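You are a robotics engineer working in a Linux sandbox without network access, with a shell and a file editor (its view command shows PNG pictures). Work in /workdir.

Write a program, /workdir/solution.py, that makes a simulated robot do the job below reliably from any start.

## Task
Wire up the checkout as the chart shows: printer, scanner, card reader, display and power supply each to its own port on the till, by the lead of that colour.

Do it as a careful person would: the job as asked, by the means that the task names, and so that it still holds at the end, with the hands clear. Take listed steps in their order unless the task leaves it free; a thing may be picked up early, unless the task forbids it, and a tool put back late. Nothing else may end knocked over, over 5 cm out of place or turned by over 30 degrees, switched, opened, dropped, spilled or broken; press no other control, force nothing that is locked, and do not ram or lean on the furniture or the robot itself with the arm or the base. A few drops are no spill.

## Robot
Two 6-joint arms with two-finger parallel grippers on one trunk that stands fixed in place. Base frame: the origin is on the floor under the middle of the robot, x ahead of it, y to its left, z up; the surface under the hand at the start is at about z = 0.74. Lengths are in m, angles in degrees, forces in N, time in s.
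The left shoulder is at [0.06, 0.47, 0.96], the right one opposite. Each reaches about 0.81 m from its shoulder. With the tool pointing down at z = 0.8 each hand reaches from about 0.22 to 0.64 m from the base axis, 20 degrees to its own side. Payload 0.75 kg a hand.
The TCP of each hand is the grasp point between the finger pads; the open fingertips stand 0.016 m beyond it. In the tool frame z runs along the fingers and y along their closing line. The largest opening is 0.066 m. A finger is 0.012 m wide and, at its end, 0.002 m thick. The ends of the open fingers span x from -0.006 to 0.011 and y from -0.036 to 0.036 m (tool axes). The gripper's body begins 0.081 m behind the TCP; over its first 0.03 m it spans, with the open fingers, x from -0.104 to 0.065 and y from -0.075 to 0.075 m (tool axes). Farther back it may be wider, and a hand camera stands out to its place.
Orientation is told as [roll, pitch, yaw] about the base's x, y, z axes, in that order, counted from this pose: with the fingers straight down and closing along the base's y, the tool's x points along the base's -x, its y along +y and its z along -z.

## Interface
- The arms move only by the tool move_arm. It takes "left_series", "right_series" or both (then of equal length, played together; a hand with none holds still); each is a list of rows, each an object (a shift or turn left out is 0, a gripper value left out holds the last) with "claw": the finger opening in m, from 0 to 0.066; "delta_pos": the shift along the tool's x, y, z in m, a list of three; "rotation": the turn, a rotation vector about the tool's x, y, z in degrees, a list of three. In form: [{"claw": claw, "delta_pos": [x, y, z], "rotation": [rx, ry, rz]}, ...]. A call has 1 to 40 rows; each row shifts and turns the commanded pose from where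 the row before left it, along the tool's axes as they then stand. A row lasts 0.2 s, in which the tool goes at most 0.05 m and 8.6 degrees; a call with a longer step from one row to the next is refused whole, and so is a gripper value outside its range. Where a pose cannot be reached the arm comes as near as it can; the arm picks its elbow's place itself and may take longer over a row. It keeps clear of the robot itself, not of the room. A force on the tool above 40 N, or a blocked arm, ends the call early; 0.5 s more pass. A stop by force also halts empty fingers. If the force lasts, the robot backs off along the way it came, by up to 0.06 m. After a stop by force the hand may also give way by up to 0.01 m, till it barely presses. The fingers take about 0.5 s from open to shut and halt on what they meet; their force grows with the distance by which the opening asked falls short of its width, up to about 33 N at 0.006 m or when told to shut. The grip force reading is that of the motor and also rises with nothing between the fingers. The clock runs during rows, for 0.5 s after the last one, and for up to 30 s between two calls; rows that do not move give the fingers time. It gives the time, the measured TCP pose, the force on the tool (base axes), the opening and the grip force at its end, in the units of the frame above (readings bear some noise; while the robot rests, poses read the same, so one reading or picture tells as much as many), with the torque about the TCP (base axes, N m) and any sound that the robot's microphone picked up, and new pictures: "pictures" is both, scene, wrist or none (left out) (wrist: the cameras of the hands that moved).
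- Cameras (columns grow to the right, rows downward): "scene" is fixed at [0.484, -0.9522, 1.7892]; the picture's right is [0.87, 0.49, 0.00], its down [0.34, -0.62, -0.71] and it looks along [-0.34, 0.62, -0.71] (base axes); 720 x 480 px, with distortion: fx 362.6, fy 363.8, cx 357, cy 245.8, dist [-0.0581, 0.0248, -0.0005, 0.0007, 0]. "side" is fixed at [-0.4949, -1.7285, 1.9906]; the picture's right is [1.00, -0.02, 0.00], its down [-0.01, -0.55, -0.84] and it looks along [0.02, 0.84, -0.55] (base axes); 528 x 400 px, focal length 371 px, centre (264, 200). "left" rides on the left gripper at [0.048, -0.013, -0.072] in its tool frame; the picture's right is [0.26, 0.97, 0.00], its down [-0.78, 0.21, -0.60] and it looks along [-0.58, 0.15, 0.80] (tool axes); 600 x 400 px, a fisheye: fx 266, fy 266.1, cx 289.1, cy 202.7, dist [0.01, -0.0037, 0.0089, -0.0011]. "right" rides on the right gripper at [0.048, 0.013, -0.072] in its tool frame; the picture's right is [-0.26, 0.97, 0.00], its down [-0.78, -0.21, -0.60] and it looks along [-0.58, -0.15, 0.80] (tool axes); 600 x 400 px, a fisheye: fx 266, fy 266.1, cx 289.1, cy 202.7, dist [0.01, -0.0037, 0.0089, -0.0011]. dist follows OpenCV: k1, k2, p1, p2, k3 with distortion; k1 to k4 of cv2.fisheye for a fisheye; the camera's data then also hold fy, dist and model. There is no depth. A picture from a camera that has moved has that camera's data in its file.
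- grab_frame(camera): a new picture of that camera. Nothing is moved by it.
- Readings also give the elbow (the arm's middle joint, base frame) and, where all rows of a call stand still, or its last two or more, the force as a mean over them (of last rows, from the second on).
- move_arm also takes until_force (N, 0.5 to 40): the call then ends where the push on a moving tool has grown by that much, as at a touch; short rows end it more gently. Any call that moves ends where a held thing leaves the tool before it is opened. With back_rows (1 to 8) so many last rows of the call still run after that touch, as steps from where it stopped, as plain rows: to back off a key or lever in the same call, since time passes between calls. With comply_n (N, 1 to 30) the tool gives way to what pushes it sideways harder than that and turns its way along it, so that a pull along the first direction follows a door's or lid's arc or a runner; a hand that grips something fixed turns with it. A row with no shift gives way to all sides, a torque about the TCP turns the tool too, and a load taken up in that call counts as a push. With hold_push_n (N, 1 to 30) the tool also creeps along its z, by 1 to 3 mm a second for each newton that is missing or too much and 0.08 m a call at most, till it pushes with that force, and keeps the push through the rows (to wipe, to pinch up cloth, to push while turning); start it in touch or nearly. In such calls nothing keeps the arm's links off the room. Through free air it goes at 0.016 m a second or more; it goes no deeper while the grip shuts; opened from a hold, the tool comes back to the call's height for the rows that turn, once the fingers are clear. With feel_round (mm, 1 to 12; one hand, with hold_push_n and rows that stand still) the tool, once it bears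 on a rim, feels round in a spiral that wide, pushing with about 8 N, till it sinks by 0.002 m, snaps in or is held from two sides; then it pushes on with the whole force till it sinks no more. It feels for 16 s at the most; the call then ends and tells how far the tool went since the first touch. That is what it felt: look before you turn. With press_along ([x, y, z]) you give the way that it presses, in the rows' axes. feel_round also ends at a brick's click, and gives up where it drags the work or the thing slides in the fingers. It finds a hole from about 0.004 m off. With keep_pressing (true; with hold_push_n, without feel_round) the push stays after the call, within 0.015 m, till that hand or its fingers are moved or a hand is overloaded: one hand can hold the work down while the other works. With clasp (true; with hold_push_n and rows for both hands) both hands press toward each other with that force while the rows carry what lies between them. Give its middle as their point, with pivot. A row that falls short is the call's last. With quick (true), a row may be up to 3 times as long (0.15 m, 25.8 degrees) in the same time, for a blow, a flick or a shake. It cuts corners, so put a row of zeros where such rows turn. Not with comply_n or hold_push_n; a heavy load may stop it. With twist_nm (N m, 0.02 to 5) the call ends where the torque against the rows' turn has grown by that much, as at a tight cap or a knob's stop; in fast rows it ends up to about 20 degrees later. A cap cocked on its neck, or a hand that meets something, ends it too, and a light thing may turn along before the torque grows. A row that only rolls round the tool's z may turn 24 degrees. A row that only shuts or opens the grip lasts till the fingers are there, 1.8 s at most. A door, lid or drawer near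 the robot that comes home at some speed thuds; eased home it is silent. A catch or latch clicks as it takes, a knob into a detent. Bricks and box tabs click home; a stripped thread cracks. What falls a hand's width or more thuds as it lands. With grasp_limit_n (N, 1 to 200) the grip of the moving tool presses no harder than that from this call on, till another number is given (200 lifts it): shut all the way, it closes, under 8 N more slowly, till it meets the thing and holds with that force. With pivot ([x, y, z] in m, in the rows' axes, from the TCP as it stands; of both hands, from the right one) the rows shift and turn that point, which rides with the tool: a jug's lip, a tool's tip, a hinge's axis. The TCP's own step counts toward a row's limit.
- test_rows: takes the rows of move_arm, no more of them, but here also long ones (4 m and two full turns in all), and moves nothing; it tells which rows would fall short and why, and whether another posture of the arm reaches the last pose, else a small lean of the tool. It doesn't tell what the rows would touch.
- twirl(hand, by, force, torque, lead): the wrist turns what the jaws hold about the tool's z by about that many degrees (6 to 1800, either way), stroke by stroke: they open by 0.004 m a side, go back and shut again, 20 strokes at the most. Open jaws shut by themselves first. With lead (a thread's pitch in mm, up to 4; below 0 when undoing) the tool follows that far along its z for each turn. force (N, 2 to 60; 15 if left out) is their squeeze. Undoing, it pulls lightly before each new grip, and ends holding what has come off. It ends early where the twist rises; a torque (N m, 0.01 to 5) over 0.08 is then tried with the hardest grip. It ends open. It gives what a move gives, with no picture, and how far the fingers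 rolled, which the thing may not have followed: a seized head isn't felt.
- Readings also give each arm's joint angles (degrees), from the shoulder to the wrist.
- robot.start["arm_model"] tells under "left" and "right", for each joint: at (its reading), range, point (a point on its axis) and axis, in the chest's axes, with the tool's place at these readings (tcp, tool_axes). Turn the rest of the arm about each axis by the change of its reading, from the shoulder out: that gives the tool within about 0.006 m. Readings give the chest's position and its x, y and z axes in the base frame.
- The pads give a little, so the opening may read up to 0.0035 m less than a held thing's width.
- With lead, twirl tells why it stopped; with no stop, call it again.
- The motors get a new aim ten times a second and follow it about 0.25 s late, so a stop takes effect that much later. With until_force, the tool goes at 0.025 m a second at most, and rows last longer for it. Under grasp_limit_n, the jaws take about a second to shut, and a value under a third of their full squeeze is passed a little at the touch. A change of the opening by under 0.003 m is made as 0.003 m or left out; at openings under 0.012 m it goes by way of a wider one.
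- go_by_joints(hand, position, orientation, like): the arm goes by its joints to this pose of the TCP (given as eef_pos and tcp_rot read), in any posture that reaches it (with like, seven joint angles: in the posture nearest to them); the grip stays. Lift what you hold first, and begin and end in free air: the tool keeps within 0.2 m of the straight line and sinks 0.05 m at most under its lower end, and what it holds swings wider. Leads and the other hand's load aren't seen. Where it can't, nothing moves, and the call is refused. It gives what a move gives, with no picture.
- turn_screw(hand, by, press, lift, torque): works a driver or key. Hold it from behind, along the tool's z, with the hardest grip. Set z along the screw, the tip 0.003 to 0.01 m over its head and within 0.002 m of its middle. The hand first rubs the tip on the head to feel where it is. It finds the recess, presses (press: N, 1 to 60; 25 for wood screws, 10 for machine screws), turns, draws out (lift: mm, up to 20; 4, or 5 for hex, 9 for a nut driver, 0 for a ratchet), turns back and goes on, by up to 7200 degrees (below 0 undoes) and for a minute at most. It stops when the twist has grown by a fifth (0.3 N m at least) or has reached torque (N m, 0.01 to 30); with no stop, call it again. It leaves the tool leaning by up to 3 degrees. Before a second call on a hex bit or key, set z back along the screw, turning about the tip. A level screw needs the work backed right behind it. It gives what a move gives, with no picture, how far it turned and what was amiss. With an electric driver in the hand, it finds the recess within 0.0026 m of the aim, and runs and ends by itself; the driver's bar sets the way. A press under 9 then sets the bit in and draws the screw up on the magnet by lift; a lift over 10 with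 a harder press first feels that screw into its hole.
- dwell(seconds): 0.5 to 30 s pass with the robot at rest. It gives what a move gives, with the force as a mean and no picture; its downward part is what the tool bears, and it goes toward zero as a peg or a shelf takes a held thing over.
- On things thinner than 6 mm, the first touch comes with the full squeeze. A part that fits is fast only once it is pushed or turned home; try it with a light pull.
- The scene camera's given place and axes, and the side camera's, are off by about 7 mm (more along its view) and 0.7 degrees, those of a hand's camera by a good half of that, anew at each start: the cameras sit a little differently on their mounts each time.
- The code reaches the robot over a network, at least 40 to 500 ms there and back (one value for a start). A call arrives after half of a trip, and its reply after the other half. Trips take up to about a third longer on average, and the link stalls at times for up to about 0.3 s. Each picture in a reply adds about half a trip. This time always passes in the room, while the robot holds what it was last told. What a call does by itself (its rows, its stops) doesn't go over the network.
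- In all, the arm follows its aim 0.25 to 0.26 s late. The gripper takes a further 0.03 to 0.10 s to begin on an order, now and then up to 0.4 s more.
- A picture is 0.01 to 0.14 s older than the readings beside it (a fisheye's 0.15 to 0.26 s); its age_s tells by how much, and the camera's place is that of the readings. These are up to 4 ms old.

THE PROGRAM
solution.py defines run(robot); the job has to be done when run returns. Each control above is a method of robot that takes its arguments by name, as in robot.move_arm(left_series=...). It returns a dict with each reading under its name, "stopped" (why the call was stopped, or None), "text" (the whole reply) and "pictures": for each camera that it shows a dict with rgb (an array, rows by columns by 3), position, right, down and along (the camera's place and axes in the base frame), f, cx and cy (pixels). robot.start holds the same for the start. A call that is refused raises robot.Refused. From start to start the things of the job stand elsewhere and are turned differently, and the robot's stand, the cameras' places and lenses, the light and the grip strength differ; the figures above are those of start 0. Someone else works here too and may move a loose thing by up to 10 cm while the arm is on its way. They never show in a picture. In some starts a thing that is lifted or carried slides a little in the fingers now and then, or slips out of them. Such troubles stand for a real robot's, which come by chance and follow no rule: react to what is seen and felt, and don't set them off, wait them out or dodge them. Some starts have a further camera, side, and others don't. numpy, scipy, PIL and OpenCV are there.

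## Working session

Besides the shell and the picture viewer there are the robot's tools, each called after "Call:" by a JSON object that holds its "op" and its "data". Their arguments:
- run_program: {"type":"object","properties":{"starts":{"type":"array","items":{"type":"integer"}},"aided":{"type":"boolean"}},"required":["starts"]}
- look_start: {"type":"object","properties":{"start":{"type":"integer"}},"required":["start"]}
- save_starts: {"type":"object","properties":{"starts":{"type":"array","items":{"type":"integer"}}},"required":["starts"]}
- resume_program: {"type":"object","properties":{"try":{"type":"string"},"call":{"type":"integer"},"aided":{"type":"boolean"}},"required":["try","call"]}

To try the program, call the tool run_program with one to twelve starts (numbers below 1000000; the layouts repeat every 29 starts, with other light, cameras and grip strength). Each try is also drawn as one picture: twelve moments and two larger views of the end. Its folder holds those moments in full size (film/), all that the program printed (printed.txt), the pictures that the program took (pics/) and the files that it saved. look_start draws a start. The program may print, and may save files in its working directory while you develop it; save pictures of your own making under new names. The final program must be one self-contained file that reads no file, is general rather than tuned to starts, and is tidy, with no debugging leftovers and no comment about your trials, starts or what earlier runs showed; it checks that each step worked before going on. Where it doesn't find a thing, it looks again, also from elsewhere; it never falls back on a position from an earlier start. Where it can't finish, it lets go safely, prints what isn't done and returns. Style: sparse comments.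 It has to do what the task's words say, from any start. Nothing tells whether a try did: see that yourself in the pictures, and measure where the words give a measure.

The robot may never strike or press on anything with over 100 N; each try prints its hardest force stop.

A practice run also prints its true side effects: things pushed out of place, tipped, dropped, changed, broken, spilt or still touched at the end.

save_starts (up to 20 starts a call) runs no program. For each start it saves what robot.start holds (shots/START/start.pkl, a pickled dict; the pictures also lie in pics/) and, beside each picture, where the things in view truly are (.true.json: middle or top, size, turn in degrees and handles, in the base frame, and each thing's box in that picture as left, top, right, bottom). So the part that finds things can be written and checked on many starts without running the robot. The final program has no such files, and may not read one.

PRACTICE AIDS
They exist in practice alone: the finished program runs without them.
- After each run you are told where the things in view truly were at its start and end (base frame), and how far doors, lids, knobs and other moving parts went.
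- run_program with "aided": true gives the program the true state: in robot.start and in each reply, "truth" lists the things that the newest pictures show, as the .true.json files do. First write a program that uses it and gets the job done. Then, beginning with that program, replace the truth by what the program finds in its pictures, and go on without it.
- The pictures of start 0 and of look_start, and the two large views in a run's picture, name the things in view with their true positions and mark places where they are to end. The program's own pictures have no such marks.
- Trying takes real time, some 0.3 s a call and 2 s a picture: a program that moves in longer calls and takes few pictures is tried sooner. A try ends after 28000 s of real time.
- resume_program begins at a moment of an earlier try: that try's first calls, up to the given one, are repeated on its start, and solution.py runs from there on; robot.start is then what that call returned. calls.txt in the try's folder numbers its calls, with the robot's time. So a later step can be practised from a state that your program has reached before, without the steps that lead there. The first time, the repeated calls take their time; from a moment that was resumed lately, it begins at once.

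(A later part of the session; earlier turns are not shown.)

```bash
cd /workdir && cat src/d_arm.py
```

```text
# ---- The arms ----

COMPLIANCE = np.array([0.8, 0.17, 0.24, 0.7, 0.36, 4]) * DEG
LONGEST_LAG = 0.067

# The devices as boxes: front x, middle y, half width, height.
DEVICES = np.array([(0, 345, 57, 100), (20, 345, 50, 140), (0, 195, 34, 67), (8, 195, 35, 140), (0, 0, 119, 67),
                    (0, -185, 36, 80), (30, -185, 36, 125), (0, -290, 37, 67), (48, -290, 71, 210),
                    (0, -385, 29, 67)]) * MM
# The front and the top of the robot's own mounting plate, in the base frame.
PLATE = (0.181, 0.826)


def skin(*lines):
    """Points along these lines (mm) on one half of the hand."""
    return np.vstack([np.linspace(a, b, 6) for line in lines for a, b in zip(line, line[1:])]) * MM


FINGER_SKIN = skin([(-1, 2, 15), (-24, 27, -54), (-24, 42, -81)], [(9, 2, 16), (18, 22, -30), (27, 29, -45), (19, 42, -81)])
HAND_SKIN = skin([(-104, 0, -81), (-104, 23, -81), (-30, 23, -81)], [(30, 30, -81), (65, 30, -65), (65, 0, -65)],
                 [(-9, 30, -62), (-9, 76, -62), (16, 76, -62), (16, 76, -92), (-9, 76, -92)], [(-35, 25, -200), (35, 25, -200)])


class Trouble(Exception):
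    """A step did not work."""


class Arm:
    """One arm. The motors' readings are corrected by what its camera has measured."""

    def __init__(self, robot, name, side, sounds):
        self.robot, self.name, self.side, self.sounds = robot, name, side, sounds
        self.obstacles, self.wary = DEVICES, False
        self.mount = frame(orthonormal([[0.2567 * side, 0.9665, 0], [-0.776, 0.2062 * side, -0.596],
                                        [-0.5761, 0.1529 * side, 0.803]]), [0.0482, -0.0129 * side, -0.0728])
        self.row = shift(0.495, 0.035, 0.74)
        self.zeros, self.flange, self.trim = np.zeros(6), np.eye(4), np.eye(4)
        self.take(robot.start)
        self.command, self.lead, self.astray = self.reading, np.zeros(6), True
        self.shape = self.held = None

    def take(self, reply):
        turn = Rotation.from_euler('xyz', reply[self.name + '_tcp_rot'], degrees=True).as_matrix()
        self.reading = frame(turn @ DOWN, reply[self.name + '_eef_pos'])
        self.q = np.delete(reply[self.name + '_joint angles'], 2) * DEG
        self.opening = reply[self.name + '_opening']
        self.force = np.array(reply[self.name + '_wrist_force'])
        self.sounds += [sound for sound in ('snap', 'pop') if sound in str(reply.get('heard'))]

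    def corrected(self, q, reading, zeros):
        return forward(self.side, q + zeros) @ inv(forward(self.side, q)) @ reading

    def pose(self):
        return inv(self.row) @ self.corrected(self.q, self.reading, self.zeros) @ self.flange @ self.trim

    def joints_for(self, pose):
        return inverse(self.side, self.row @ pose @ inv(self.flange @ self.trim)) - self.zeros

    def margins(self, pose):
        """The room that a pose leaves to the stretched arm, the straight wrist and the roll's stop; 1 is plenty."""
        q = self.joints_for(pose) / DEG
        return (min((q[2] - 26) / 25, (67 - q[1]) / 8), min((q[4] - 12) / 15, (115 - abs(q[3])) / 20),
                (168 - abs(q[5])) / 15)

    def ease(self, *poses):
        return min(min(1, *self.margins(pose)) for pose in poses)

    def gaps(self, pose, opening):
        """How far the hand stays from the obstacles, the mounting plate and the wall, and its body from the table."""
        half = np.vstack([FINGER_SKIN + [0, opening / 2, 0], HAND_SKIN])
        points, slim = apply(pose, np.vstack([half, half * [1, -1, 1]])), np.tile(half[:, 2] > -0.05, 2)
        (x, y, z), (front, middle, half_width, top) = points.T[:, :, None], self.obstacles.T
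        apart = np.maximum(np.maximum(front - x, z - top), np.abs(y - middle) - half_width).min(1) + 3 * MM * slim
        return (apart.min(), (apply(self.row, points)[:, ::2] - PLATE).max(1).min(), WALL - 0.015 - y.max(),
                z[np.tile(half[:, 2] < -0.025, 2)].min() - 0.008)

    def clearance(self, pose, opening):
        return min(self.gaps(pose, opening))

    def sag(self, q):
        """How far each joint hangs off its aim, and the half width of its friction's dead band."""
        load = weight_torques(self.side, q)
        hang = load * [0, 0.165, 0.12, 0.6, 0.6, 0]
        band = np.abs(load) * [0, 0.135, 0.17, 0, 0, 0] + [0.12, 0, 0, 0.2, 0.2, 0.1]
        return hang * DEG, band * DEG

    def call(self, control, **arguments):
        try:
            reply = control(**arguments)
        except self.robot.Refused as refusal:
            raise Trouble(str(refusal))
        self.take(reply)
        if reply['stopped']:
            self.command, self.astray = forward(self.side, self.q - self.sag(self.q)[0]), True
            raise Trouble(reply['stopped'])
        return reply

    def play(self, rows, **options):
        return self.call(self.robot.move_arm, **{self.name + '_series': rows}, **options)

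    def send(self, aims, claw=None):
        """Plays joint aims as rows; long steps are split."""
        rows = []
        for q in aims:
            target = forward(self.side, q)
            step = untwist(inv(self.command) @ target)
            parts = int(max(np.linalg.norm(step[:3]) / 0.048, np.linalg.norm(step[3:]) / (8.3 * DEG))) + 1
            for pose in [between(self.command, target, (i + 1) / parts) for i in range(parts)]:
                step, self.command = untwist(inv(self.command) @ pose), pose
                rows.append({'delta_pos': step[:3].tolist(), 'rotation': (step[3:] / DEG).tolist()})
        if claw is not None:
            rows[0]['claw'] = float(claw)
        for first in range(0, len(rows), 40):
            self.play(rows[first:first + 40])

    def jump(self, pose):
        """Goes by the joints, through free air; this also fixes the commanded pose."""
        q = self.joints_for(pose)
        target = forward(self.side, q - self.sag(q)[0])
        angles = Rotation.from_matrix(target[:3, :3] @ DOWN).as_euler('xyz', degrees=True)
        self.call(self.robot.go_by_joints, hand=self.name, position=target[:3, 3].tolist(), orientation=angles.tolist(),
                  like=np.insert(q / DEG, 2, 0).tolist())
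        self.command, self.astray = target, False

    def follow(self, poses, claw=None):
        """One row to each pose, leading every joint by its friction, and then letting it rest.

        Once a lead can catch on a seated one, it is carried in short stages and taken back if the hand stays behind.
        """
        aims, way, before, sent = [], np.zeros(6), self.q, 0
        start = checked = self.pose()
        for pose in poses:
            q = self.joints_for(pose)
            hang, band = self.sag(q)
            way = np.clip(way + (q - before) / (0.15 * DEG), -1, 1)
            aims.append(q - hang + way * band)
            before, last = q, len(aims) == len(poses)
            if last or self.wary and self.shape and distance(checked, pose) > 0.035:
                self.send(aims[sent:] + [aims[-1], q - hang] * last, None if sent else claw)
                sent, checked = len(aims), pose
                if self.wary and self.shape and distance(self.pose(), pose) > 0.025 and self.ease(pose) > 0:
                    self.send([*aims[::-1], self.joints_for(start)])
                    self.astray = True
                    raise Trouble('the lead is caught')
        self.astray |= distance(self.pose(), poses[-1]) > 6 * MM

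    def line(self, start, goal, step):
        gap = untwist(inv(start) @ goal)
        count = int(max(np.linalg.norm(gap[:3]) / step, np.linalg.norm(gap[3:]) / (7.5 * DEG))) + 1
        return [between(start, goal, (i + 1) / count) for i in range(count)]

    def move(self, goal, step=0.04, claw=None):
        self.follow(self.line(self.pose(), goal, step), claw)

    def spelled(self, pose):
        """Position and angles of a pose, with the yaw counted the way round that the roll joint takes."""
        q, (pitch, yaw, lean) = self.joints_for(pose), hand_angles(pose)
        rolled = self.side * (q[5] + q[3] * np.cos(q[4]) - q[0]) / DEG
        return np.r_[pose[:3, 3], pitch, rolled + wrap(yaw - rolled), lean]

    def eased(self, way, opening=0.02):
        """The pose for this position and these angles, moved into easy reach and clear of the obstacles."""
        shoulder, way = apply(inv(self.row), [0.06, 0.47 * self.side, 0.96]), np.array(way)
        for _ in range(60):
            pose = hand_pose(way[:3], *way[3:])
            (elbow, wrist, _), (ahead, behind, aside, _) = self.margins(pose), self.gaps(pose, opening)
            if elbow < -0.1:
                way[:2] += 3 * MM * unit(shoulder[:2] - way[:2])
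            elif wrist < 0.1 and way[3] < 15:
                way[3] += 1
            elif ahead < (0.035 if self.shape else 0.012):
                way[0] -= 3 * MM
            elif behind < 0.012:
                way[2] += 3 * MM
            elif aside < 0:
                way[1] -= 3 * MM
            else:
                break
        return pose

    def travel(self, goal, step=0.04, claw=None):
        first, last = self.spelled(self.pose()), self.spelled(goal)
        count = int(max(np.linalg.norm((last - first)[:3]) / step, np.linalg.norm((last - first)[3:]) / 7)) + 1
        ways = np.linspace(first, last, count + 1)[1:-1]
        self.follow([self.eased(way, max(self.opening, claw or 0)) for way in ways] + [goal], claw)
        if self.astray and self.ease(goal) > 0:
            self.jump(goal)

    def pressing_aim(self, pose, point, force):
        q = self.joints_for(pose)
        torques = jacobian(self.side, q, (self.row @ pose @ point)[:3, 3])[:3].T @ self.row[:3, :3] @ force
        return q - self.sag(q)[0] + self.lead + COMPLIANCE * torques

    def advance(self, pose, point, force=(0, 0, 0)):
        """One step to pose, pressing with a point of the hand. The joints keep the lead that they have needed.

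        A command far ahead of the hand counts as a blocked arm, so a hard push leans toward the arm's stiff direction.
        """
        force = np.array(force, float)
        for _ in range(60):
            aim = self.pressing_aim(pose, point, force)
            if np.linalg.norm((forward(self.side, aim) - self.reading)[:3, 3]) < LONGEST_LAG:
                break
            force -= np.sign(force[0]) * np.array([0.1, 0.3 * self.side, 0])
        self.send([aim, aim])
        return force

    def relax(self):
        self.lead = np.zeros(6)
        self.advance(self.pose(), np.eye(4))

    def learn(self, pose, gain):
        self.lead += gain * (self.joints_for(pose) - self.joints_for(self.pose()))

    def grip(self, claw):
        self.play([{'claw': float(claw)}])

    def look(self):
        return View(self.play([{}], pictures='wrist')['pictures'][self.name], self)


def calibrate(arms, sightings):
    """Fits the row's place and each arm's true joint zeros to the camera poses that the row has shown."""
    spread = np.r_[50, 100, 2, 3, np.tile([1.2, 0.5, 0.5, 3, 2, 2.5, 0.7, 0.7, 0.8, 0.2, 0.2, 0.1], len(arms))]

    def unpack(x):
        row = frame(rot_z(x[3] * DEG), x[:3] * MM + [0.495, 0.035, 0.74])
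        return row, {arm: (part[:6] * DEG, twist(part[6:] * UNIT)) for arm, part in zip(arms, x[4:].reshape(-1, 12))}

    def residuals(x):
        row, parts = unpack(x)
        out = [x / spread]
        for view, weight in sightings:
            zeros, flange = parts[view.arm]
            camera = view.arm.corrected(view.q, view.reading, zeros) @ flange @ view.arm.mount
            out.append(weight @ (untwist(inv(row @ view.camera) @ camera) / UNIT))
        return np.concatenate(out)

    x = np.zeros(len(spread))
    for step in range(5):
        r, jac = linearise(lambda d: residuals(x + d), len(x))
        misfit = np.sum(r[len(x):].reshape(-1, 6) ** 2, 1)
        weight = np.r_[np.ones(len(x)), np.repeat(1 / (1 + misfit / 20 * (step > 1)), 6)]
        x -= np.linalg.solve(jac.T * weight @ jac, jac.T * weight @ r)
    row, parts = unpack(x)
    for arm in arms:
        arm.row, (arm.zeros, arm.flange), arm.trim = row, parts[arm], np.eye(4)
    return misfit
```

```bash
cd /workdir && cat src/e_plan.py
```

```text
# ---- Plans ----

FINGERTIP, TIP_HALF_WIDTH = np.array([4.2, 0, 15.3]) * MM, 4.8 * MM
CABLE = Shape('cable', (0, 2.2, 2.2, 2.2, 0, 0, 0, 0, 0, 0))
FREE_END, LEG, DANGLE = 0.09, 0.24, 0.36
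# A hold: the hand's pitch against the plug, its lean about it, its turn (0 or 180) and its place along it.
Hold = namedtuple('Hold', 'arm pitch lean turn along', defaults=(0, 0, 0))
# A plan without a route ends in the socket. A route is the hand's way to where it lays the thing down.
Plan = namedtuple('Plan', 'merit shape pose hold route')
NO_PLAN = Plan(-np.inf, None, None, None, None)


def best(plans):
    return max(plans, key=lambda plan: plan.merit, default=NO_PLAN)


def seat(socket):
    """A seated plug's pose. The last one is round, and is rolled to keep the hand away from the display."""
    return frame(rot_x(8 * DEG * (socket == 9)), (0, SOCKET_Y[socket], SOCKET_Z))


def skew(shape, pose, hold):
    return roll_of(shape, pose) - hold.lean


def breadth(shape, degrees):
    """How wide a thing is between the pads when it is skewed by this much."""
    return 2 * shape.half[1:] @ np.abs([np.cos(degrees * DEG), np.sin(degrees * DEG)]) if shape.length else 2 * shape.radius


def squared(pose, hold):
    """The thing's pose once the pads have turned it square to them."""
    return unrolled(pose) @ frame(rot_x(hold.lean * DEG))


def grasp_pose(shape, pose, hold, height=0):
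    """The hand's pose with its fingertips beside a lying thing, as deep as the table lets them; or that much above it."""
    square = squared(pose, hold)
    hand = square @ hand_pose((hold.along - shape.length / 2, 0, 0), hold.pitch, hold.turn) @ shift(*-FINGERTIP)
    wide = breadth(shape, skew(shape, pose, hold)) / 2 + 5 * MM
    corners = apply(hand, FINGERTIP + lattice([-TIP_HALF_WIDTH, TIP_HALF_WIDTH], [-wide, wide], [0]))
    floor = max(1.5 - abs(hold.lean) / 30, 0.5) * MM if shape.length else -1 * MM
    deepest = TIP_HALF_WIDTH * abs(np.sin(hold.pitch * DEG)) - shape.half_height + floor
    return shift(*square[:3, 2] * (max((floor - corners[:, 2].min()) / square[2, 2], deepest) + height)) @ hand


def held_pose(shape, pose, hold):
    return inv(grasp_pose(shape, pose, hold)) @ squared(pose, hold)


def ease_of_grasp(shape, pose, hold):
    grasp = grasp_pose(shape, pose, hold)
    poses = grasp, shift(*0.06 * squared(pose, hold)[:3, 2]) @ grasp
    ease, opening = hold.arm.ease(*poses), breadth(shape, skew(shape, pose, hold)) + 12 * MM
    return min(ease, *(hold.arm.clearance(at, opening) / (8 * MM) for at in poses)) if ease > 0 else ease


def ease_of_insertion(arm, held, socket):
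    home = seat(socket) @ inv(held)
    ease = arm.ease(home, shift(-0.04) @ home)
    return min(ease, arm.clearance(home, 0.02) / (6 * MM)) if ease > 0 else ease


def merit(shape, pose, hold, ease):
    if ease <= 0:
        return -np.inf
    awry = min(abs(skew(shape, pose, hold)), 20) / 40 + abs(hold.lean) / 150
    slant = abs(hold.pitch) / 120 if shape is CABLE else abs(hold.pitch + 25) / 80
    return np.sqrt(ease) - awry - slant - hold.turn / 900 - 25 * abs(hold.along)


def bearing(vector):
    return np.arctan2(vector[1], vector[0]) / DEG


class Planner:
    """Finds ways to bring a plug to one socket, given where the lead's other end is. Boldness gives chance a say."""

    def __init__(self, arms, table, socket, other_end, random, boldness):
        self.arms, self.table, self.other_end, self.random, self.boldness = arms, table, other_end, random, boldness
        self.shape = shape = PLUGS[SOCKET_LEAD[socket]]
        self.taken, self.foreign = table.taken(), table.taken(shape.colour)
        holds = [Hold(arm, pitch, along=along * MM) for arm in arms for pitch in range(-40, -9, 5) for along in (0, -5, 5)]
        eases = [ease_of_insertion(hold.arm, held_pose(shape, lying(shape, 0, 0, 0), hold), socket) for hold in holds]
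        self.takers = [(hold, ease) for hold, ease in zip(holds, eases) if ease > 0]

    def chance(self):
        return self.random.random() * self.boldness

    def crowding(self, shape, pose, along):
        """How much of the fingers' room to the left and right of a thing is taken by cables and plugs."""
        level = frame(rot_z(heading(pose) * DEG), middle_of(shape, pose))
        wide = breadth(shape, roll_of(shape, pose)) / 2

        def zone(*gaps):
            aside = wide + np.array(gaps) * MM
            return apply(level, [lattice(along + np.arange(-6, 7, 1.5) * MM, side * aside, [0]) for side in (1, -1)])

        plugs = [(np.abs(apply(inv(other), zone(2, 5)) - body.centre)[..., :2] < body.half[:2]).all(2).any(1)
                 for colour, body in PLUGS.items() for quality, other in self.table.plugs[colour]
                 if quality > CLEAR and not (body is shape and same_plug(shape, pose, other))]
        return (read_map(self.foreign, zone(1, 2.5, 4, 5.5, 7)).mean(1) + read_map(self.taken, zone(5, 7)).mean(1) / 3
                + np.any(plugs, 0))

    def covered(self, plug):
        """Whether another lead runs across the front of a plug."""
        front = apply(unrolled(plug), [lattice([x], np.arange(-4, 5, 2), [0]) * MM for x in range(-10, 16, 2)])
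        return read_map(self.foreign, front).mean(1).max() > 0.6

    def holds(self, shape, pose, pairs):
        """Plans to take a thing in each of these holds, which come with a bound on their ease; the best come first."""
        crowds = {along: self.crowding(shape, pose, along).mean() for along in {hold.along for hold, _ in pairs}}
        plans = [Plan(merit(shape, pose, hold, min(ease, ease_of_grasp(shape, pose, hold))) - 3 * crowds[hold.along]
                      + self.chance() / 2, shape, pose, hold, None) for hold, ease in pairs]
        return sorted((plan for plan in plans if plan.merit > -np.inf), key=lambda plan: -plan.merit)

    def direct(self, plug):
        """A hold in which the plug can go straight into the socket."""
        rolled = roll_of(self.shape, plug)
        give = 18 if self.shape.half_width < 1.3 * self.shape.half_height else 11
        leans = {np.clip(rolled * (abs(rolled) > 5), -38, 38) + step for step in (0, -give / 2, give / 2, 1 - give, give - 1)}
        return best(self.holds(self.shape, plug, [(hold._replace(lean=lean), ease) for hold, ease in self.takers for lean in leans
                                                  if abs(lean) <= 38 and abs(lean - rolled) <= give + 2]))

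    def handiness(self, plug):
        """How well a plug at this spot could be taken to the socket, even if it springs round a little."""
        turns = [plug @ frame(rot_z(degrees * DEG)) for degrees in (0, -25, 25)]
        eases = [max([min(ease, ease_of_grasp(self.shape, pose, hold)) for hold, ease in self.takers
                      if not hold.along and hold.pitch % 10], default=0) for pose in turns]
        return np.sqrt(np.clip(eases, 0, 1)).mean() if eases[0] > 0 else -np.inf

    def spots(self, shape, pose):
        """Places to lay a thing on, each with its cost and the pose that the plug will have; the cheapest come first.

        A plug that its lead has rolled over goes to the far side of the other end, where the lead lies slack.
        """
        ahead, here = FREE_END * (shape is CABLE), middle_of(shape, pose)[:2]
        footprint = lattice(np.arange(-30, 28, 3), np.arange(-18, 19, 3)) * MM
        twisted = abs(roll_of(shape, pose)) > 30 and not shape.round
        spots = []
        for *place, degrees in lattice(np.arange(-0.2, -0.05, 0.02), np.arange(-0.45, 0.49, 0.03), np.arange(-90, 91, 30)):
            plug = lying(self.shape, *(place + turned(np.array([ahead, 0]), degrees)[0]), degrees)
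            way = np.linalg.norm(place - here)
            cost = 4 * abs(plug[0, 3] + 0.11) + abs(wrap(degrees - heading(pose))) / 600 + way + self.chance()
            if self.other_end is not None:
                chord = place - self.other_end
                span = np.linalg.norm(chord)
                if span > min(max(np.linalg.norm(here - self.other_end), 0.15) if ahead else 1, 0.38):
                    continue
                if twisted:
                    same_side = chord[1] * (here - self.other_end)[1] > 0
                    cost += 5 * abs(span - 0.15) + abs(degrees - np.sign(chord[1]) * 20) / 90 + 0.5 * same_side - way
            if ahead or twisted:
                cost += 8 * max(FREE_END - way, 0)
            cost += 4 * read_map(self.taken, middle_of(self.shape, plug)[:2] + turned(footprint, degrees)).mean()
            spots.append((cost, (*place, degrees), plug))
        return sorted(spots, key=lambda entry: entry[0])

    def cable_holds(self, pose, pitches=(0, -12, 12)):
        return self.holds(CABLE, pose, [(Hold(*choice), 1) for choice in product(self.arms, pitches, (0, -10, 10), (0, 180))])

    def relay(self, shape, pose):
        """A hold, and a bare spot to lay the thing on from which the plug can be taken to the socket."""
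        rolled, plan = roll_of(shape, pose) * (shape is not CABLE), NO_PLAN
        edgewise = round(rolled / 90)
        leans = np.clip(rolled - 90 * edgewise, -20, 20) + np.array([0, -7, 7, -14, 14])
        givers = self.cable_holds(pose)[:16] if shape is CABLE else self.holds(shape, pose, [
            (Hold(*choice), 1) for choice in product(self.arms, (-25, -35, -12, 0, 12), leans, (0, 180), (0, -8 * MM, 8 * MM))])[:16]
        for cost, spot, plug in self.spots(shape, pose) if givers else ():
            if givers[0].merit + 1 - cost < plan.merit:
                break
            taking = self.handiness(plug) - cost
            for giver in givers:
                if taking + giver.merit > plan.merit:
                    hold = giver.hold._replace(lean=-30 * edgewise)
                    laid = lying(shape, *spot, 60 * edgewise)
                    ease = ease_of_grasp(shape, laid, hold)
                    if ease > 0:
                        drop = shift(z=2 * MM) @ squared(laid, hold) @ inv(held_pose(shape, pose, giver.hold))
                        route = [shift(z=0.06) @ drop, drop] if shape is not CABLE else [
                            shift(z=0.12) @ grasp_pose(shape, pose, giver.hold), shift(*0.06 * laid[:2, 0], 0.12) @ drop, drop]
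                        plan = best([plan, giver._replace(merit=taking + giver.merit + np.sqrt(ease) - 1, route=route)])
        return plan

    def for_plug(self, plug):
        plan = self.direct(plug)
        if plan.merit < 0:
            relay = self.relay(self.shape, plug)
            plan = best([plan, relay._replace(merit=relay.merit / 3 - 0.6)])
        return plan

    def grips(self, end, cost_of):
        """Places to take the cable at, headed toward this end, with their costs; the cheapest come first."""
        grips = []
        for place, degrees in zip(*(part[::3] for part in self.table.strands(self.shape.colour))):
            ahead, aside = np.abs(along := turned(end - place, -degrees)[0])
            pose = lying(CABLE, *place, degrees + 180 * (along[0] < 0))
            if place[0] > TABLE_EDGE + 0.008:
                grips.append((cost_of(ahead, aside) + 4 * self.crowding(CABLE, pose, 0).mean() + self.chance(), pose))
        return sorted(grips, key=lambda grip: grip[0])

    def tug(self, plug):
        """A way to move a plug by its cable. Without a plug in sight, the cable is taken where it gets out of sight."""
        places = self.table.strands(self.shape.colour)[0]
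        if len(places) < 10:
            return NO_PLAN
        if plug is not None:
            end = apply(plug, (-0.04, 0, 0))[:2]
        else:
            ends = places[places[:, 0] < TABLE_EDGE + 0.012]
            ends = ends if len(ends) and self.chance() < 0.3 else places
            away = np.linalg.norm(ends - (places.mean(0) if self.other_end is None else self.other_end), axis=1)
            end = ends[np.argmax(away * [1 + self.chance() for _ in away])]
        for _, pose in self.grips(end, lambda ahead, aside: 15 * abs(ahead - 0.035) + 25 * aside)[:60:4]:
            plan = self.relay(CABLE, pose)
            if plan.hold:
                return plan
        return NO_PLAN

    def beds(self, wanted_y):
        """Where the whole lead could lie: the cost, the place of its bend and its plugs' heading; the cheapest come first."""
        places, headings = lattice(np.arange(-0.235, -0.05, 0.02), np.arange(-0.5, 0.56, 0.02)), np.arange(-135, 136, 15)
        footprint = lattice(np.arange(0, 0.3, 0.01), np.arange(-0.03, 0.031, 0.005))
        points = places[:, None, None] + turned(footprint, headings)
        x, y = np.moveaxis(points, -1, 0)
        fits = ((x > TABLE_EDGE + 0.005) & (x < 0.045) & ((x < -0.02) | (y > 0.43)) & (np.abs(y) < 0.57 - 0.05 * (y < 0))).all(2)
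        others = np.zeros_like(self.foreign)
        for colour, shape in PLUGS.items():
            for quality, plug in self.table.plugs[colour] * (shape is not self.shape):
                others[np.linalg.norm(PLACES - middle_of(shape, plug)[:2], axis=-1) < 0.03] = quality > CLEAR
        points = points[fits]
        costs = (read_map(self.foreign, points) * (3 + 20 * footprint[:, 0]) + 10 * read_map(others, points)).mean(1)
        costs += 8 * np.maximum(-0.17 - points[:, -1, 0], 0) + 3 * np.abs(points[..., 1] - wanted_y).mean(1)
        costs += self.boldness * self.random.random(len(costs))
        i, j = np.nonzero(fits)
        return [(costs[k], places[i[k]], headings[j[k]]) for k in np.argsort(costs)]

    def haul(self, end, wanted_y):
        """A way to lift the whole lead by its bend and lay it out in handy reach, given where its plugs are.

        If the arm that gets there cannot reach the bend, the other one draws the bend toward it.
        """
        grips = self.grips(end, lambda ahead, aside: 12 * abs(np.hypot(ahead, aside) - LEG))[:24:2]
        givers = [giver._replace(merit=giver.merit - cost + grips[0][0])
                  for cost, pose in grips for giver in self.cable_holds(pose, (0, -12, 12, -24, -35))]
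        givers.sort(key=lambda giver: -giver.merit)
        takers = [giver for giver in givers if any(giver.hold.arm is hold.arm for hold, _ in self.takers) and giver.merit > -0.6][:30]
        plan = NO_PLAN
        for cost, place, degrees in self.beds(wanted_y) if takers else ():
            if takers[0].merit + 1 - cost < plan.merit:
                break
            plugs = [lying(self.shape, *(place + turned(np.array([LEG, side]), degrees)[0]), degrees) for side in (-0.02, 0.02)]
            taking = min(map(self.handiness, plugs)) - cost
            for giver in takers:
                if taking + giver.merit > plan.merit:
                    route = self.sweep(giver, place, degrees, degrees - bearing(end - giver.pose[:2, 3]))
                    plan = giver._replace(merit=taking + giver.merit, route=route) if route else plan
        return plan if plan.hold else self.draw(givers, end)

    def sweep(self, giver, place, degrees, turn):
        """The route on which a lead dangles, and is then laid down plugs first."""
        arm, grasp = giver.hold.arm, grasp_pose(CABLE, giver.pose, giver.hold)
        pitch, yaw, _ = hand_angles(grasp)
        for slant in (pitch / 2, 0, pitch):
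            drop = hand_pose((*place, 0.03), slant, yaw + turn)
            start = shift(*turned(np.array([LEG + 0.02, 0]), degrees)[0], DANGLE - 0.06) @ drop
            if arm.ease(drop, start) > 0 and arm.clearance(drop, 0.015) > 0:
                ways = [np.r_[-0.13, pose[1, 3], DANGLE, arm.spelled(pose)[3:]] for pose in (grasp, start)]
                return [*map(arm.eased, ways), start, drop]

    def draw(self, givers, end):
        """A way to draw a lead's bend to a bare place between the arms."""
        places = apply(inv(self.arms[0].row), lattice(np.arange(0.3, 0.42, 0.01), np.arange(-0.06, 0.04, 0.01), [0]))
        patch = lattice(np.arange(-0.05, 0.016, 0.004), np.arange(-0.03, 0.031, 0.004))
        plans = []
        for giver in givers[:8]:
            arm, grasp = giver.hold.arm, grasp_pose(CABLE, giver.pose, giver.hold)
            costs = [5 * read_map(self.foreign, place + turned(patch, bearing(place - end))).mean()
                     + np.linalg.norm(place - grasp[:2, 3]) + self.chance() for place in places[:, :2]]
            for k in np.argsort(costs):
                drop = shift(*places[k, :2] - giver.pose[:2, 3], 0.005) @ grasp
                route = [shift(z=0.07) @ grasp, shift(z=0.06) @ drop, drop]
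                if arm.ease(*route) > 0.1 and arm.clearance(drop, 0.015) > 0:
                    plans.append(giver._replace(merit=giver.merit - costs[k], route=route))
                    break
        return best(plans)
```

```bash
cd /workdir && cat src/c_zplug.py src/d_find.py
```

```text
# ---- Plugs ----

# In mm: the body's length, half width, half height and corner radius; the nose's length, half width and
# half height; the strain relief's length and end radii. A plug's frame sits at the foot of its nose, x forward.
SHAPES = {'grey': (30.3, 8.55, 5.05, 2.9, 8.8, 6.15, 1.1, 10, 4.2, 2.8),
          'red': (30.3, 8.58, 5.05, 2.9, 8.8, 6.15, 1.1, 10, 4.2, 2.8),
          'blue': (29.9, 7.5, 6.45, 2.5, 12.1, 5.95, 3.95, 10, 4.2, 2.8),
          'yellow': (30, 10.7, 5.55, 2.45, 8.6, 7.15, 1.5, 10, 4.2, 2.8),
          'black': (29.7, 5.8, 6, 2.3, 9.7, 2.6, 2.6, 10, 4.2, 2.8)}


def box_planes(centre, half):
    return np.c_[np.vstack([np.eye(3), -np.eye(3)]), np.r_[-np.add(centre, half), np.subtract(centre, half)]]


def box_outline(centre, half, radius, eye, counts):
    """Rows of (point, direction, normal) on the outline of a rounded box as seen from eye."""
    inner, rows = np.subtract(half, radius), []
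    for axis, along in enumerate(np.eye(3)):
        others = [k for k in range(3) if k != axis]
        for signs in ((1, 1), (1, -1), (-1, 1), (-1, -1)):
            middle = np.array(centre, float)
            middle[others] += inner[others] * signs
            out = unit(np.cross(along, middle - eye))
            out *= np.sign(out[others] @ signs)
            if (out[others] * signs >= 0).all():
                rows += [(middle + radius * out + along * inner[axis] * ((2 * k + 1) / counts[axis] - 1) * 0.95, along, out)
                         for k in range(counts[axis])]
    return rows


def corner_outline(centre, half, radius, eye):
    """The same for its corners."""
    rows = []
    for signs in lattice(*[(1, -1)] * 3):
        middle = centre + (half - radius) * signs
        ray = unit(middle - eye)
        outs = Rotation.from_rotvec(np.arange(5, 360, 20)[:, None] * DEG * ray).apply(unit(np.cross(ray, [1, 0, 0])))
        rows += [(middle + radius * out, np.cross(ray, out), out) for out in outs[(outs * signs >= 0).all(1)]]
    return rows


class Shape:
    def __init__(self, colour, sizes):
        self.colour = colour
        self.length, self.half_width, self.half_height, self.radius, self.nose, *rest = np.array(sizes) * MM
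        self.nose_half, self.relief, self.relief_radii = rest[:2], rest[2], rest[3:]
        self.round = self.nose_half[0] == self.nose_half[1]
        self.centre, self.half = (-self.length / 2, 0, 0), np.array([self.length / 2, self.half_width, self.half_height])
        self.body = box_planes(self.centre, self.half)
        self.whole = box_planes((-0.018, 0, 0), self.half + [0.014, 0.002, 0.002])

    def outline(self, eye, corners=False):
        """The plug's outline as seen from eye; the sign is -1 on the plastic and 0 on the metal."""
        body = box_outline(self.centre, self.half, self.radius, eye, (12, 6, 3) if corners else (12, 8, 3))
        if corners:
            body += corner_outline(self.centre, self.half, self.radius, eye)
        nose = box_outline((self.nose / 2, 0, 0), (self.nose / 2, *self.nose_half), 0.999 * self.nose_half[0] * self.round,
                           eye, (3, 1, 0) if self.round else (4, 6, 1))
        relief = []
        for u in np.linspace(0.15, 0.85, 5):
            middle = np.array([-self.length - u * self.relief, 0, 0])
            out = unit(np.cross([1, 0, 0], middle - eye))
            relief += [(middle + s * out * np.interp(u, (0, 1), self.relief_radii), (1, 0, 0), s * out) for s in (1, -1)]
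        edges = Edges([(*row, -1) for row in body + relief] + [(*row, 0) for row in nose])
        part = np.repeat([0, 1, 2], [len(body), len(relief), len(nose)])
        rays = edges.at - eye
        cone = box_planes((-self.length - self.relief, 0, 0), (self.relief, 3.6 * MM, 3 * MM))
        edges.clear = ~np.choose(part, [blocked(cone, eye, 2 * rays), blocked(self.body, eye, 2 * rays, (-0.8 if corners else 0.3) * MM),
                                        blocked(self.body, eye, 2 * rays, (-0.6 if corners else 0.1) * MM)])
        return edges


PLUGS = {colour: Shape(colour, sizes) for colour, sizes in SHAPES.items()}
TABLE_EDGE, WALL = -0.265, 0.637
TABLE = lattice(np.arange(TABLE_EDGE + 0.01, -0.015, 0.006), np.arange(-0.55, 0.6, 0.006), [0])


def table_colour(view):
    """The bare table's colour at each pixel, as a smooth field that is fitted where the table shows."""
    points = apply(inv(view.camera), TABLE)
    points = points[view.sees(points, 3 * MM) & (np.linalg.norm(points, axis=1) < 0.12 + 1.2 * view.camera[2, 3])]
    if len(points) < 20:
        return np.full(3, view.grey.mean(), np.float32)

    def terms(uv):
        u, v = np.moveaxis(uv - middle, -1, 0) / 200
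        return np.stack([1 + 0 * u, u, v, u * u, u * v, v * v], -1)

    uv = view.pixels(points)
    middle, logs = uv.mean(0), np.log(sample(view.rgb, uv[:, None])[:, 0] + 1)
    fit = np.vstack([np.median(logs, 0), np.zeros((5, 3))])
    for bright, tinted in ((0.2, 0.04), (0.1, 0.02), (0.07, 0.015), (0.07, 0.015)):
        off = logs - terms(uv) @ fit
        weight = 1 / (1 + (off.mean(1) / bright) ** 2 + (off.std(1) / tinted) ** 2) ** 2
        weighted = terms(uv).T * weight
        fit = np.linalg.solve(weighted @ terms(uv) + np.diag([0, 1, 1, 2, 2, 2]), weighted @ logs)
    height, width = view.grey.shape
    grid = lattice(np.linspace(10, width - 10, 30), np.linspace(10, height - 10, 20)).clip(uv.min(0), uv.max(0))
    return cv2.resize(np.exp(terms(grid) @ fit).reshape(20, 30, 3).astype(np.float32), (width, height))


def likeness(view, colour):
    """How much each pixel looks like a lead of this colour: about 0 for the bare table, 1 for the lead."""
    if view.relative is None:
        view.relative = view.rgb / table_colour(view)
    red, green, blue = np.moveaxis(view.relative, -1, 0)
    value = view.relative.max(-1) + 0.03
    if colour == 'grey':
        tint = cv2.GaussianBlur((blue - (red + green) / 2) / value / 0.055, (0, 0), 0.7)
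        plain = np.clip((value - 0.22) / 0.12, 0, 1) * np.clip(3 - np.abs(red - green) / value / 0.03, 0, 1)
        return np.clip(np.minimum(tint, 4.5 - tint), -0.3, 1.2) * plain
    if colour == 'black':
        return np.clip((0.7 - value) / 0.25, 0, 1) * np.clip(2 - np.ptp(view.relative, axis=-1) / 0.08, 0, 1)
    lead = {'red': red - 1.6 * green, 'yellow': np.minimum(0.8 * red, green) - blue, 'blue': blue - green}[colour]
    return np.clip(lead / value / 0.3, 0, 1)


def plug_edges(view, like, edges, pose, reach, faint):
    """Like View.find_edges, for colour edges at which the likeness falls off outward."""
    uv, normal, grid, steps, _ = view.across(edges, pose, reach + 2)
    colours, alike = sample(view.rgb, grid).mean(2), sample(like, grid).mean(2)
    rise = np.linalg.norm(colours[:, 2:] - colours[:, :-2], axis=-1)
    plastic = edges.sign[:, None] < 0
    if faint:
        rise = np.where(plastic, 0.4 * rise + 60 * (alike[:, :-2] - alike[:, 2:]), rise)
    fall = np.where(plastic, np.clip(2 * (alike[:, :-8] - alike[:, 8:]), 0, 1), 1)
    offset, strength = best_peak(rise[:, 2:-2], steps[4:-4], reach, fall)
    return uv + offset[:, None] * normal, normal, strength


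def track_plug(view, like, shape, pose, spread, reaches=(5, 3, 2)):
    """Refines a plug's pose (camera frame) on its outline. Gives it, and the edges met and looked for."""
    x, middle = np.zeros(6), shift(-shape.length / 2)
    before, after = pose @ middle, inv(middle)
    for reach in reaches:
        pose = before @ twist(x * UNIT) @ after
        edges = shape.outline(inv(pose)[:3, 3])
        uv, normal, strength = plug_edges(view, like, edges, pose, reach, shape.colour == 'grey')
        visible = edges.clear & view.sees(apply(pose, edges.at), 0.2 * MM)
        use = visible & (strength > 4)
        if use.sum() < 12:
            return pose, 0, max(visible.sum(), 1)
        x, r, _ = robust_fit(
            lambda x: view.misfit(apply(before @ twist(x * UNIT) @ after, edges.at[use]), uv[use], normal[use]),
            x, spread, max(reach / 6, 0.4))
    return before @ twist(x * UNIT) @ after, np.sum(np.abs(r) < 0.9), visible.sum()


def search_plug(view, like, shape, pose, shifts, turns):
    """Among turns (twists about its middle) and shifts of a pose (camera frame), where a plug shows best."""
    middle, best = shift(-shape.length / 2), (-np.inf, pose)
    gap = 2 * np.linalg.norm(pose[:3, 3]) / view.focal[0]
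    for turn in turns:
        turned = pose @ middle @ twist(turn) @ inv(middle)
        edges = shape.outline(inv(turned)[:3, 3])
        use = edges.clear & (edges.sign < 0)
        inner, outer = (sample(like, view.pixels(apply(turned, edges.at[use] + s * edges.out[use] + shifts[:, None])))
                        for s in (-gap, gap))
        score = (inner - outer).mean(1)
        if score.max() > best[0]:
            best = score.max(), turned @ shift(*shifts[score.argmax()])
    return best


def crests(view):
    """The picture's gradient tensor, scaled to about 1 along the crest of any edge, faint or strong."""
    dx, dy = (cv2.Sobel(view.rgb, -1, *order) / 8 for order in ((1, 0), (0, 1)))
    tensor = np.stack([dx * dx, dx * dy, dy * dy], -1).mean(2)
    steepest = cv2.dilate(np.sqrt(tensor[..., 0] + tensor[..., 2]), cv2.getStructuringElement(cv2.MORPH_ELLIPSE, (5, 5)))
    return tensor / (steepest[..., None] + 2) ** 2


def outline_scores(view, crest, shape, pose, shifts):
    """How well a plug's outline lies on edges, for each shift of this pose (camera frame)."""
    edges = shape.outline(inv(pose)[:3, 3], True)
    use = edges.clear & view.sees(apply(pose, edges.at), 0)
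    u, v = view.across(edges, pose, 1)[1][use].T
    tensor = sample(crest, view.pixels(apply(pose, edges.at[use]) + shifts[:, None]))
    return np.sum(np.sqrt(np.sum(tensor * np.c_[u * u, 2 * u * v, v * v], -1).clip(0, 1)) - 0.3, 1)


def fit_held(view, shape, held):
    """Where a plug sits between the pads (tool frame), given where it was; and how well its outline shows there."""
    mount, crest = view.arm.mount, crests(view)
    middle, pitch = apply(held, shape.centre) * [1, 0, 1], np.arctan2(-held[2, 0], -held[0, 0])
    ray = unit((middle - mount[:3, 3]) * [1, 0, 1])

    def placed(move, tilt):
        return frame(DOWN @ rot_y(tilt * DEG - pitch), middle + move) @ shift(shape.length / 2)

    moves, tilts = lattice(np.arange(-7, 7.1, 1 / 3), np.arange(-8, 8.1)) @ [ray[::-1] * [1, 0, -1], ray] * MM, np.arange(-20, 21, 2)
    scores = np.array([outline_scores(view, crest, shape, inv(mount) @ placed(0, tilt), moves @ mount[:3, :3]) for tilt in tilts])
    along, _, up = (moves @ held[:3, :3]).T / MM
    odds = scores - 1.5 * np.log(1 + (along / 2) ** 2 + up ** 2 + (tilts[:, None] / 3) ** 2)
    weights = np.exp((odds - odds.max()) / 0.3)
    weights /= weights.sum()
    return placed(weights.sum(0) @ moves, weights.sum(1) @ tilts), np.sum(weights * scores)


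# ---- Loose plugs and cables ----

CELL = 1.5 * MM
PLACES = np.stack(np.meshgrid(np.arange(TABLE_EDGE, 0.05, CELL), np.arange(-0.555, WALL - 0.01, CELL)), -1)
BRIGHT = ('red', 'blue', 'yellow')
FAINTNESS = {'grey': 0.55}
CLEAR, DOUBTFUL = 2.2, 1.7
Found = namedtuple('Found', 'quality pose')


def lying(shape, x, y, degrees, rolled=0, dip=0):
    """A plug that rests on the table with its middle above x, y."""
    turn = rot_z(degrees * DEG) @ rot_y(dip * DEG) @ rot_x(rolled * DEG)
    return frame(turn, (x, y, np.abs(turn[2]) @ shape.half)) @ shift(shape.length / 2)


def middle_of(shape, plug):
    return apply(plug, shape.centre)


def unrolled(plug):
    return plug @ frame(rot_x(-np.arctan2(plug[2, 1], plug[2, 2])))


def roll_of(shape, plug):
    """How far a plug is rolled from lying flat; it fits with either face up, and a round one with any."""
    period = 90 if shape.round else 180
    return (np.arctan2(plug[2, 1], plug[2, 2]) / DEG + period / 2) % period - period / 2


def on_its_side(plug):
    return bool(abs(plug[2, 2]) < 0.7)


def settle(view, like, shape, plug, spread):
    """Fits a lying plug's outline near this pose. Gives the pose, and the edges met and looked for."""
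    level, steps = plug[:3, :3].T @ rot_z(heading(plug) * DEG), np.arange(-3, 3.1) * MM
    _, pose = search_plug(view, like, shape, inv(view.camera) @ plug, lattice(steps, steps, [0]) @ level.T,
                          [np.r_[0, 0, 0, level[:, 2] * a * DEG] for a in (-8, -4, 0, 4, 8)])
    pose, met, sought = track_plug(view, like, shape, pose, np.ravel(np.reshape(spread, (2, 3)) @ np.abs(level.T)), (4, 3, 2))
    return view.camera @ pose, met, sought


def examine(view, shape, plug):
    """From a close picture: how a plug lies, also when it is rolled or dips, and how well its outline shows."""
    like, eye = likeness(view, shape.colour), view.camera[:3, 3]

    def resting(plug, rolled, dip, lift=0):
        ray, height = middle_of(shape, plug) - eye, middle_of(shape, lying(shape, 0, 0, 0, rolled, dip))[2] + lift
        return shift(z=lift) @ lying(shape, *(eye + ray * (height - eye[2]) / ray[2])[:2], heading(plug), rolled, dip)

    def showing(plug):
        pose = inv(view.camera) @ plug
        edges = shape.outline(inv(pose)[:3, 3])
        uv, normal, strength = plug_edges(view, like, edges, pose, 2, shape.colour == 'grey')
        good = strength / (strength + 4) * np.exp(-0.8 * view.misfit(apply(pose, edges.at), uv, normal) ** 2)
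        visible = edges.clear & view.sees(apply(pose, edges.at), 0.2 * MM)
        return sum(weight * good[part].sum() / max(part.sum(), least) for weight, least, part in (
            (0.7, 25, visible & (edges.sign < 0)), (0.3, 4, visible & (edges.sign == 0))))

    rolls = (-30, 0, 30) if shape.round else range(-80, 91, 20)
    starts = [resting(plug, rolled, 0) for rolled in rolls] + [resting(plug, 0, 15), resting(plug, 0, -15)]
    starts.append(resting(plug @ frame(rot_z(np.pi), (-shape.length, 0, 0)), 0, 0))
    fits = [settle(view, like, shape, start, (2, 2, 2, 5, 3, 3))[0] for start in starts]
    plug = max(fits, key=lambda fit: showing(fit) - 0.02 * abs(np.sin(roll_of(shape, fit) * DEG)))
    lift, dip = middle_of(shape, plug)[2] - np.abs(plug[2, :3]) @ shape.half, -np.arcsin(plug[2, 0]) / DEG
    return resting(plug, roll_of(shape, plug), dip - np.clip(dip / 2, -6, 6), max(lift - 5 * MM, 0)), showing(plug)


def turned(points, degrees):
    """Level points turned by each of these angles."""
    return (points @ [1, 1j] * np.exp(1j * DEG * np.asarray(degrees))[..., None])[..., None].view(float)


def read_map(image, places, corner=PLACES[0, 0], outside=0):
    return sample(np.pad(image, 1, constant_values=outside), np.atleast_2d((places[..., :2] - corner) / CELL) + 1)


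def in_device(shape, plug):
    x, y, _ = apply(plug, lattice([-shape.length, 0], [-5 * MM, 5 * MM], [0])).T[:, :, None]
    return np.any((x > DEVICES[:, 0] + 2 * MM) & (np.abs(y - DEVICES[:, 1]) < DEVICES[:, 2] - 2 * MM))


def same_plug(shape, a, b):
    along, across, _ = np.abs(apply(inv(frame(rot_z(heading(a) * DEG), middle_of(shape, a))), middle_of(shape, b)))
    return along < 26 * MM and across < shape.half_width + 2 * MM


def distinct(shape, plugs):
    kept = []
    for plug in sorted(plugs, key=lambda plug: -plug.quality):
        if not any(same_plug(shape, other.pose, plug.pose) for other in kept):
            kept.append(plug)
    return kept


class Ground:
    """A picture laid flat on the table: where it is in sight, and how much each place looks like each lead."""

    def __init__(self, view, solids):
        self.view, eye = view, view.camera[:3, 3]
        self.rows = np.abs(PLACES[:, 0, 1] - eye[1]) < 0.21
        self.places = PLACES[self.rows]
        x, y = np.moveaxis(self.places, -1, 0)
        points = np.stack([x, y, 4 * MM + 0 * x], -1)
        in_camera = apply(inv(view.camera), points)
        seen = view.sees(in_camera[::2, ::2]) & (np.linalg.norm(in_camera[::2, ::2], axis=-1) < 0.03 + 1.4 * eye[2])
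        for solid in solids:
            seen &= ~blocked(solid, eye, points[::2, ::2] - eye, 1.5 * MM)
        self.seen = cv2.resize(seen.astype(np.float32), x.shape[::-1], interpolation=cv2.INTER_NEAREST)
        self.alike = {colour: likeness(view, colour) for colour in PLUGS}
        self.leads = {colour: sample(like, view.pixels(in_camera)).clip(0, 1) * self.seen for colour, like in self.alike.items()}
        self.leads['grey'] *= (1 - cv2.dilate(self.leads['blue'], np.ones((3, 3)))) * (1 - self.leads['black'])
        self.leads['black'][x > -6 * MM] = 0

    def shown(self, colour, places, unseen):
        """How much these places look like the lead; where they are hidden, also by another lead, the value unseen."""
        seen = self.seen * np.min([1 - self.leads[other] for other in BRIGHT if other != colour], 0)
        return read_map(self.leads[colour] * seen + unseen * (1 - seen), places, self.places[0, 0], unseen)

    def shape_score(self, shape, middles, headings, half_width):
        """How much a body with a tail and bare surroundings shows at each middle (rows) and heading (columns)."""
        def mean(xs, ys, unseen):
            zone = turned(lattice(np.multiply(xs, MM), ys), headings)
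            return self.shown(shape.colour, middles[:, None, None] + zone, unseen).mean(-1)

        inner, outer = half_width - 2 * MM, half_width + np.array([3, 4.5]) * MM
        body = [mean(np.add(x, (-3, 0, 3)), (-inner, 0, inner), 0.45) for x in (-9, 0, 9)]
        flanks = [mean(np.arange(-12, 13, 4), side * outer, 0.3) for side in (1, -1)]
        front = mean((20, 23, 26), np.array([-4, 0, 4]) * MM, 0.2)
        shoulders = mean((-20, -23, -26), np.array([-6.5, 6.5]) * MM, 0.2)
        tail = mean((-17, -20, -23, -26, -29), [0], 0.6)
        return (0.5 * (np.min(body, 0) + np.mean(body, 0)) - 0.4 * np.min(flanks, 0) - 0.15 * np.max(flanks, 0)
                - 0.35 * front - 0.2 * shoulders + 0.35 * tail)

    def looks(self, shape, plug):
        """How much the picture shows an even top, a metal nose and a tail of the lead's colour at this pose."""
        view, side, faint = self.view, on_its_side(plug), FAINTNESS.get(shape.colour, 0)
        level = inv(view.camera) @ frame(rot_z(heading(plug) * DEG) @ rot_y(-np.arcsin(plug[2, 0])), plug[:3, 3])
        middle = np.array([-1, 0, 1]) * MM
        top, nose, tail = (view.pixels(apply(level, lattice(np.multiply(xs, MM), ys, [z])))[:, None] for xs, ys, z in (
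            (np.arange(-27, -2, 2), np.linspace(-1, 1, 5) * (shape.half[1 + side] - 2.8 * MM), shape.half[2 - side]),
            ((4, 6, 8), middle, shape.nose_half[1 - side]), ((-33, -36, -39), middle, 2.5 * MM)))
        light = np.log(sample(view.relative, top).max(-1) + 0.03)
        glint = np.log(sample(view.relative, nose).max() + 0.03) - light.mean()
        top, nose, tail = (sample(self.alike[shape.colour], uv).clip(0, 1).mean() for uv in (top, nose, tail))
        looks = 0.5 * top + 0.3 * tail - 0.3 * nose - min(light.std(), 0.3) - (0.05 + 0.4 * faint) * side
        if shape.colour == 'black':
            looks += 0.5 * min(glint - 0.6, 0) + 0.5 * min(light.mean() + 1.15, 0) - light.std()
        return looks + faint

    def plugs(self, shape):
        """The plugs of this colour that lie in the picture; a clear one has a quality of about 2.7."""
        blob = cv2.GaussianBlur(self.leads[shape.colour], (0, 0), 2.2)
        middles = self.places[(blob > 0.42) & (self.places[..., 0] < 0.03)][:3000]
        headings, found, give = np.arange(0, 360, 12), [], 0.15 / self.view.camera[2, 3]
        if not len(middles):
            return found
        scores = np.max([self.shape_score(shape, middles, headings, half) for half in shape.half[1:]], 0)
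        for _ in range(8):
            i, j = np.unravel_index(scores.argmax(), scores.shape)
            if scores[i, j] < 0.7 - FAINTNESS.get(shape.colour, 0) / 4:
                break
            for rolled in (0,) if shape.round else (0, 90):
                plug, met, sought = settle(self.view, self.alike[shape.colour], shape,
                                           lying(shape, *middles[i], headings[j], rolled), (3, 3, 0.6 * give, 2 * give, give, 4))
                found.append(Found(met / max(sought, 35) + scores[i, j] + self.looks(shape, plug), plug))
            along, across = np.abs(turned(middles - middles[i], -headings[j])).T
            scores[np.ix_((along < 10 * MM) & (across < 6 * MM), np.abs(wrap(headings - headings[j])) < 50)] = 0
        return distinct(shape, [plug for plug in found if plug.quality > 1.5 and not in_device(shape, plug.pose)])


class Table:
    """What was last seen on the table: a map of each lead, and its loose plugs."""

    def __init__(self):
        self.leads = {colour: np.zeros(PLACES.shape[:2], np.float32) for colour in PLUGS}
        self.plugs, self.doubts = {colour: [] for colour in PLUGS}, {colour: [] for colour in PLUGS}

    def update(self, ground):
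        for colour, shape in PLUGS.items():
            self.leads[colour][ground.rows] += ground.seen * (ground.leads[colour] - self.leads[colour][ground.rows])
            new = [Found(quality - 0.3 * sum(same_plug(shape, pose, other) for other in self.doubts[colour]), pose)
                   for quality, pose in ground.plugs(shape)]
            spine = lattice(np.linspace(-0.04, 0.01, 6), [-0.006, 0.006], [0])
            old = [plug for plug in self.plugs[colour]
                   if read_map(ground.seen, apply(plug.pose, spine), ground.places[0, 0]).min() < 0.5]
            self.plugs[colour] = distinct(shape, new + old)

    def forget(self, pose):
        for plugs in self.plugs.values():
            plugs[:] = [plug for plug in plugs if np.linalg.norm((plug.pose - pose)[:2, 3]) > 0.01]

    def expect(self, colour, pose):
        self.plugs[colour].insert(0, Found(DOUBTFUL + 0.01, pose))

    def doubt(self, colour, pose):
        """What looks like a plug there counts for less from now on."""
        self.doubts[colour].append(pose)
        self.forget(pose)

    def taken(self, *but):
        """A map of the places on which a lead lies."""
        return np.max([np.clip(2 * lead - 0.5, 0, 1) for colour, lead in self.leads.items() if colour not in but], 0)

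    def strands(self, colour):
        """Places on the middle line of a lead's cable, and its headings there."""
        lead = cv2.GaussianBlur(self.leads[colour], (0, 0), 1.5)
        xx, yy, xy = (cv2.GaussianBlur(cv2.Sobel(lead, -1, *order) / 4, (0, 0), 1.5) for order in ((2, 0), (0, 2), (1, 1)))
        ridge = np.hypot(xx - yy, 2 * xy)
        thin = cv2.blur(lead, (11, 11)) < 0.75 * lead
        on = thin & (xx + yy < -0.03) & (ridge > -0.7 * (xx + yy)) & (lead > 0.85 * cv2.dilate(lead, np.ones((3, 3))))
        on &= PLACES[..., 0] < -0.02
        if colour == 'grey':
            on &= cv2.dilate(self.leads['blue'], np.ones((9, 9))) < 0.5
        return PLACES[on], 0.5 * np.arctan2(2 * xy, xx - yy)[on] / DEG
```

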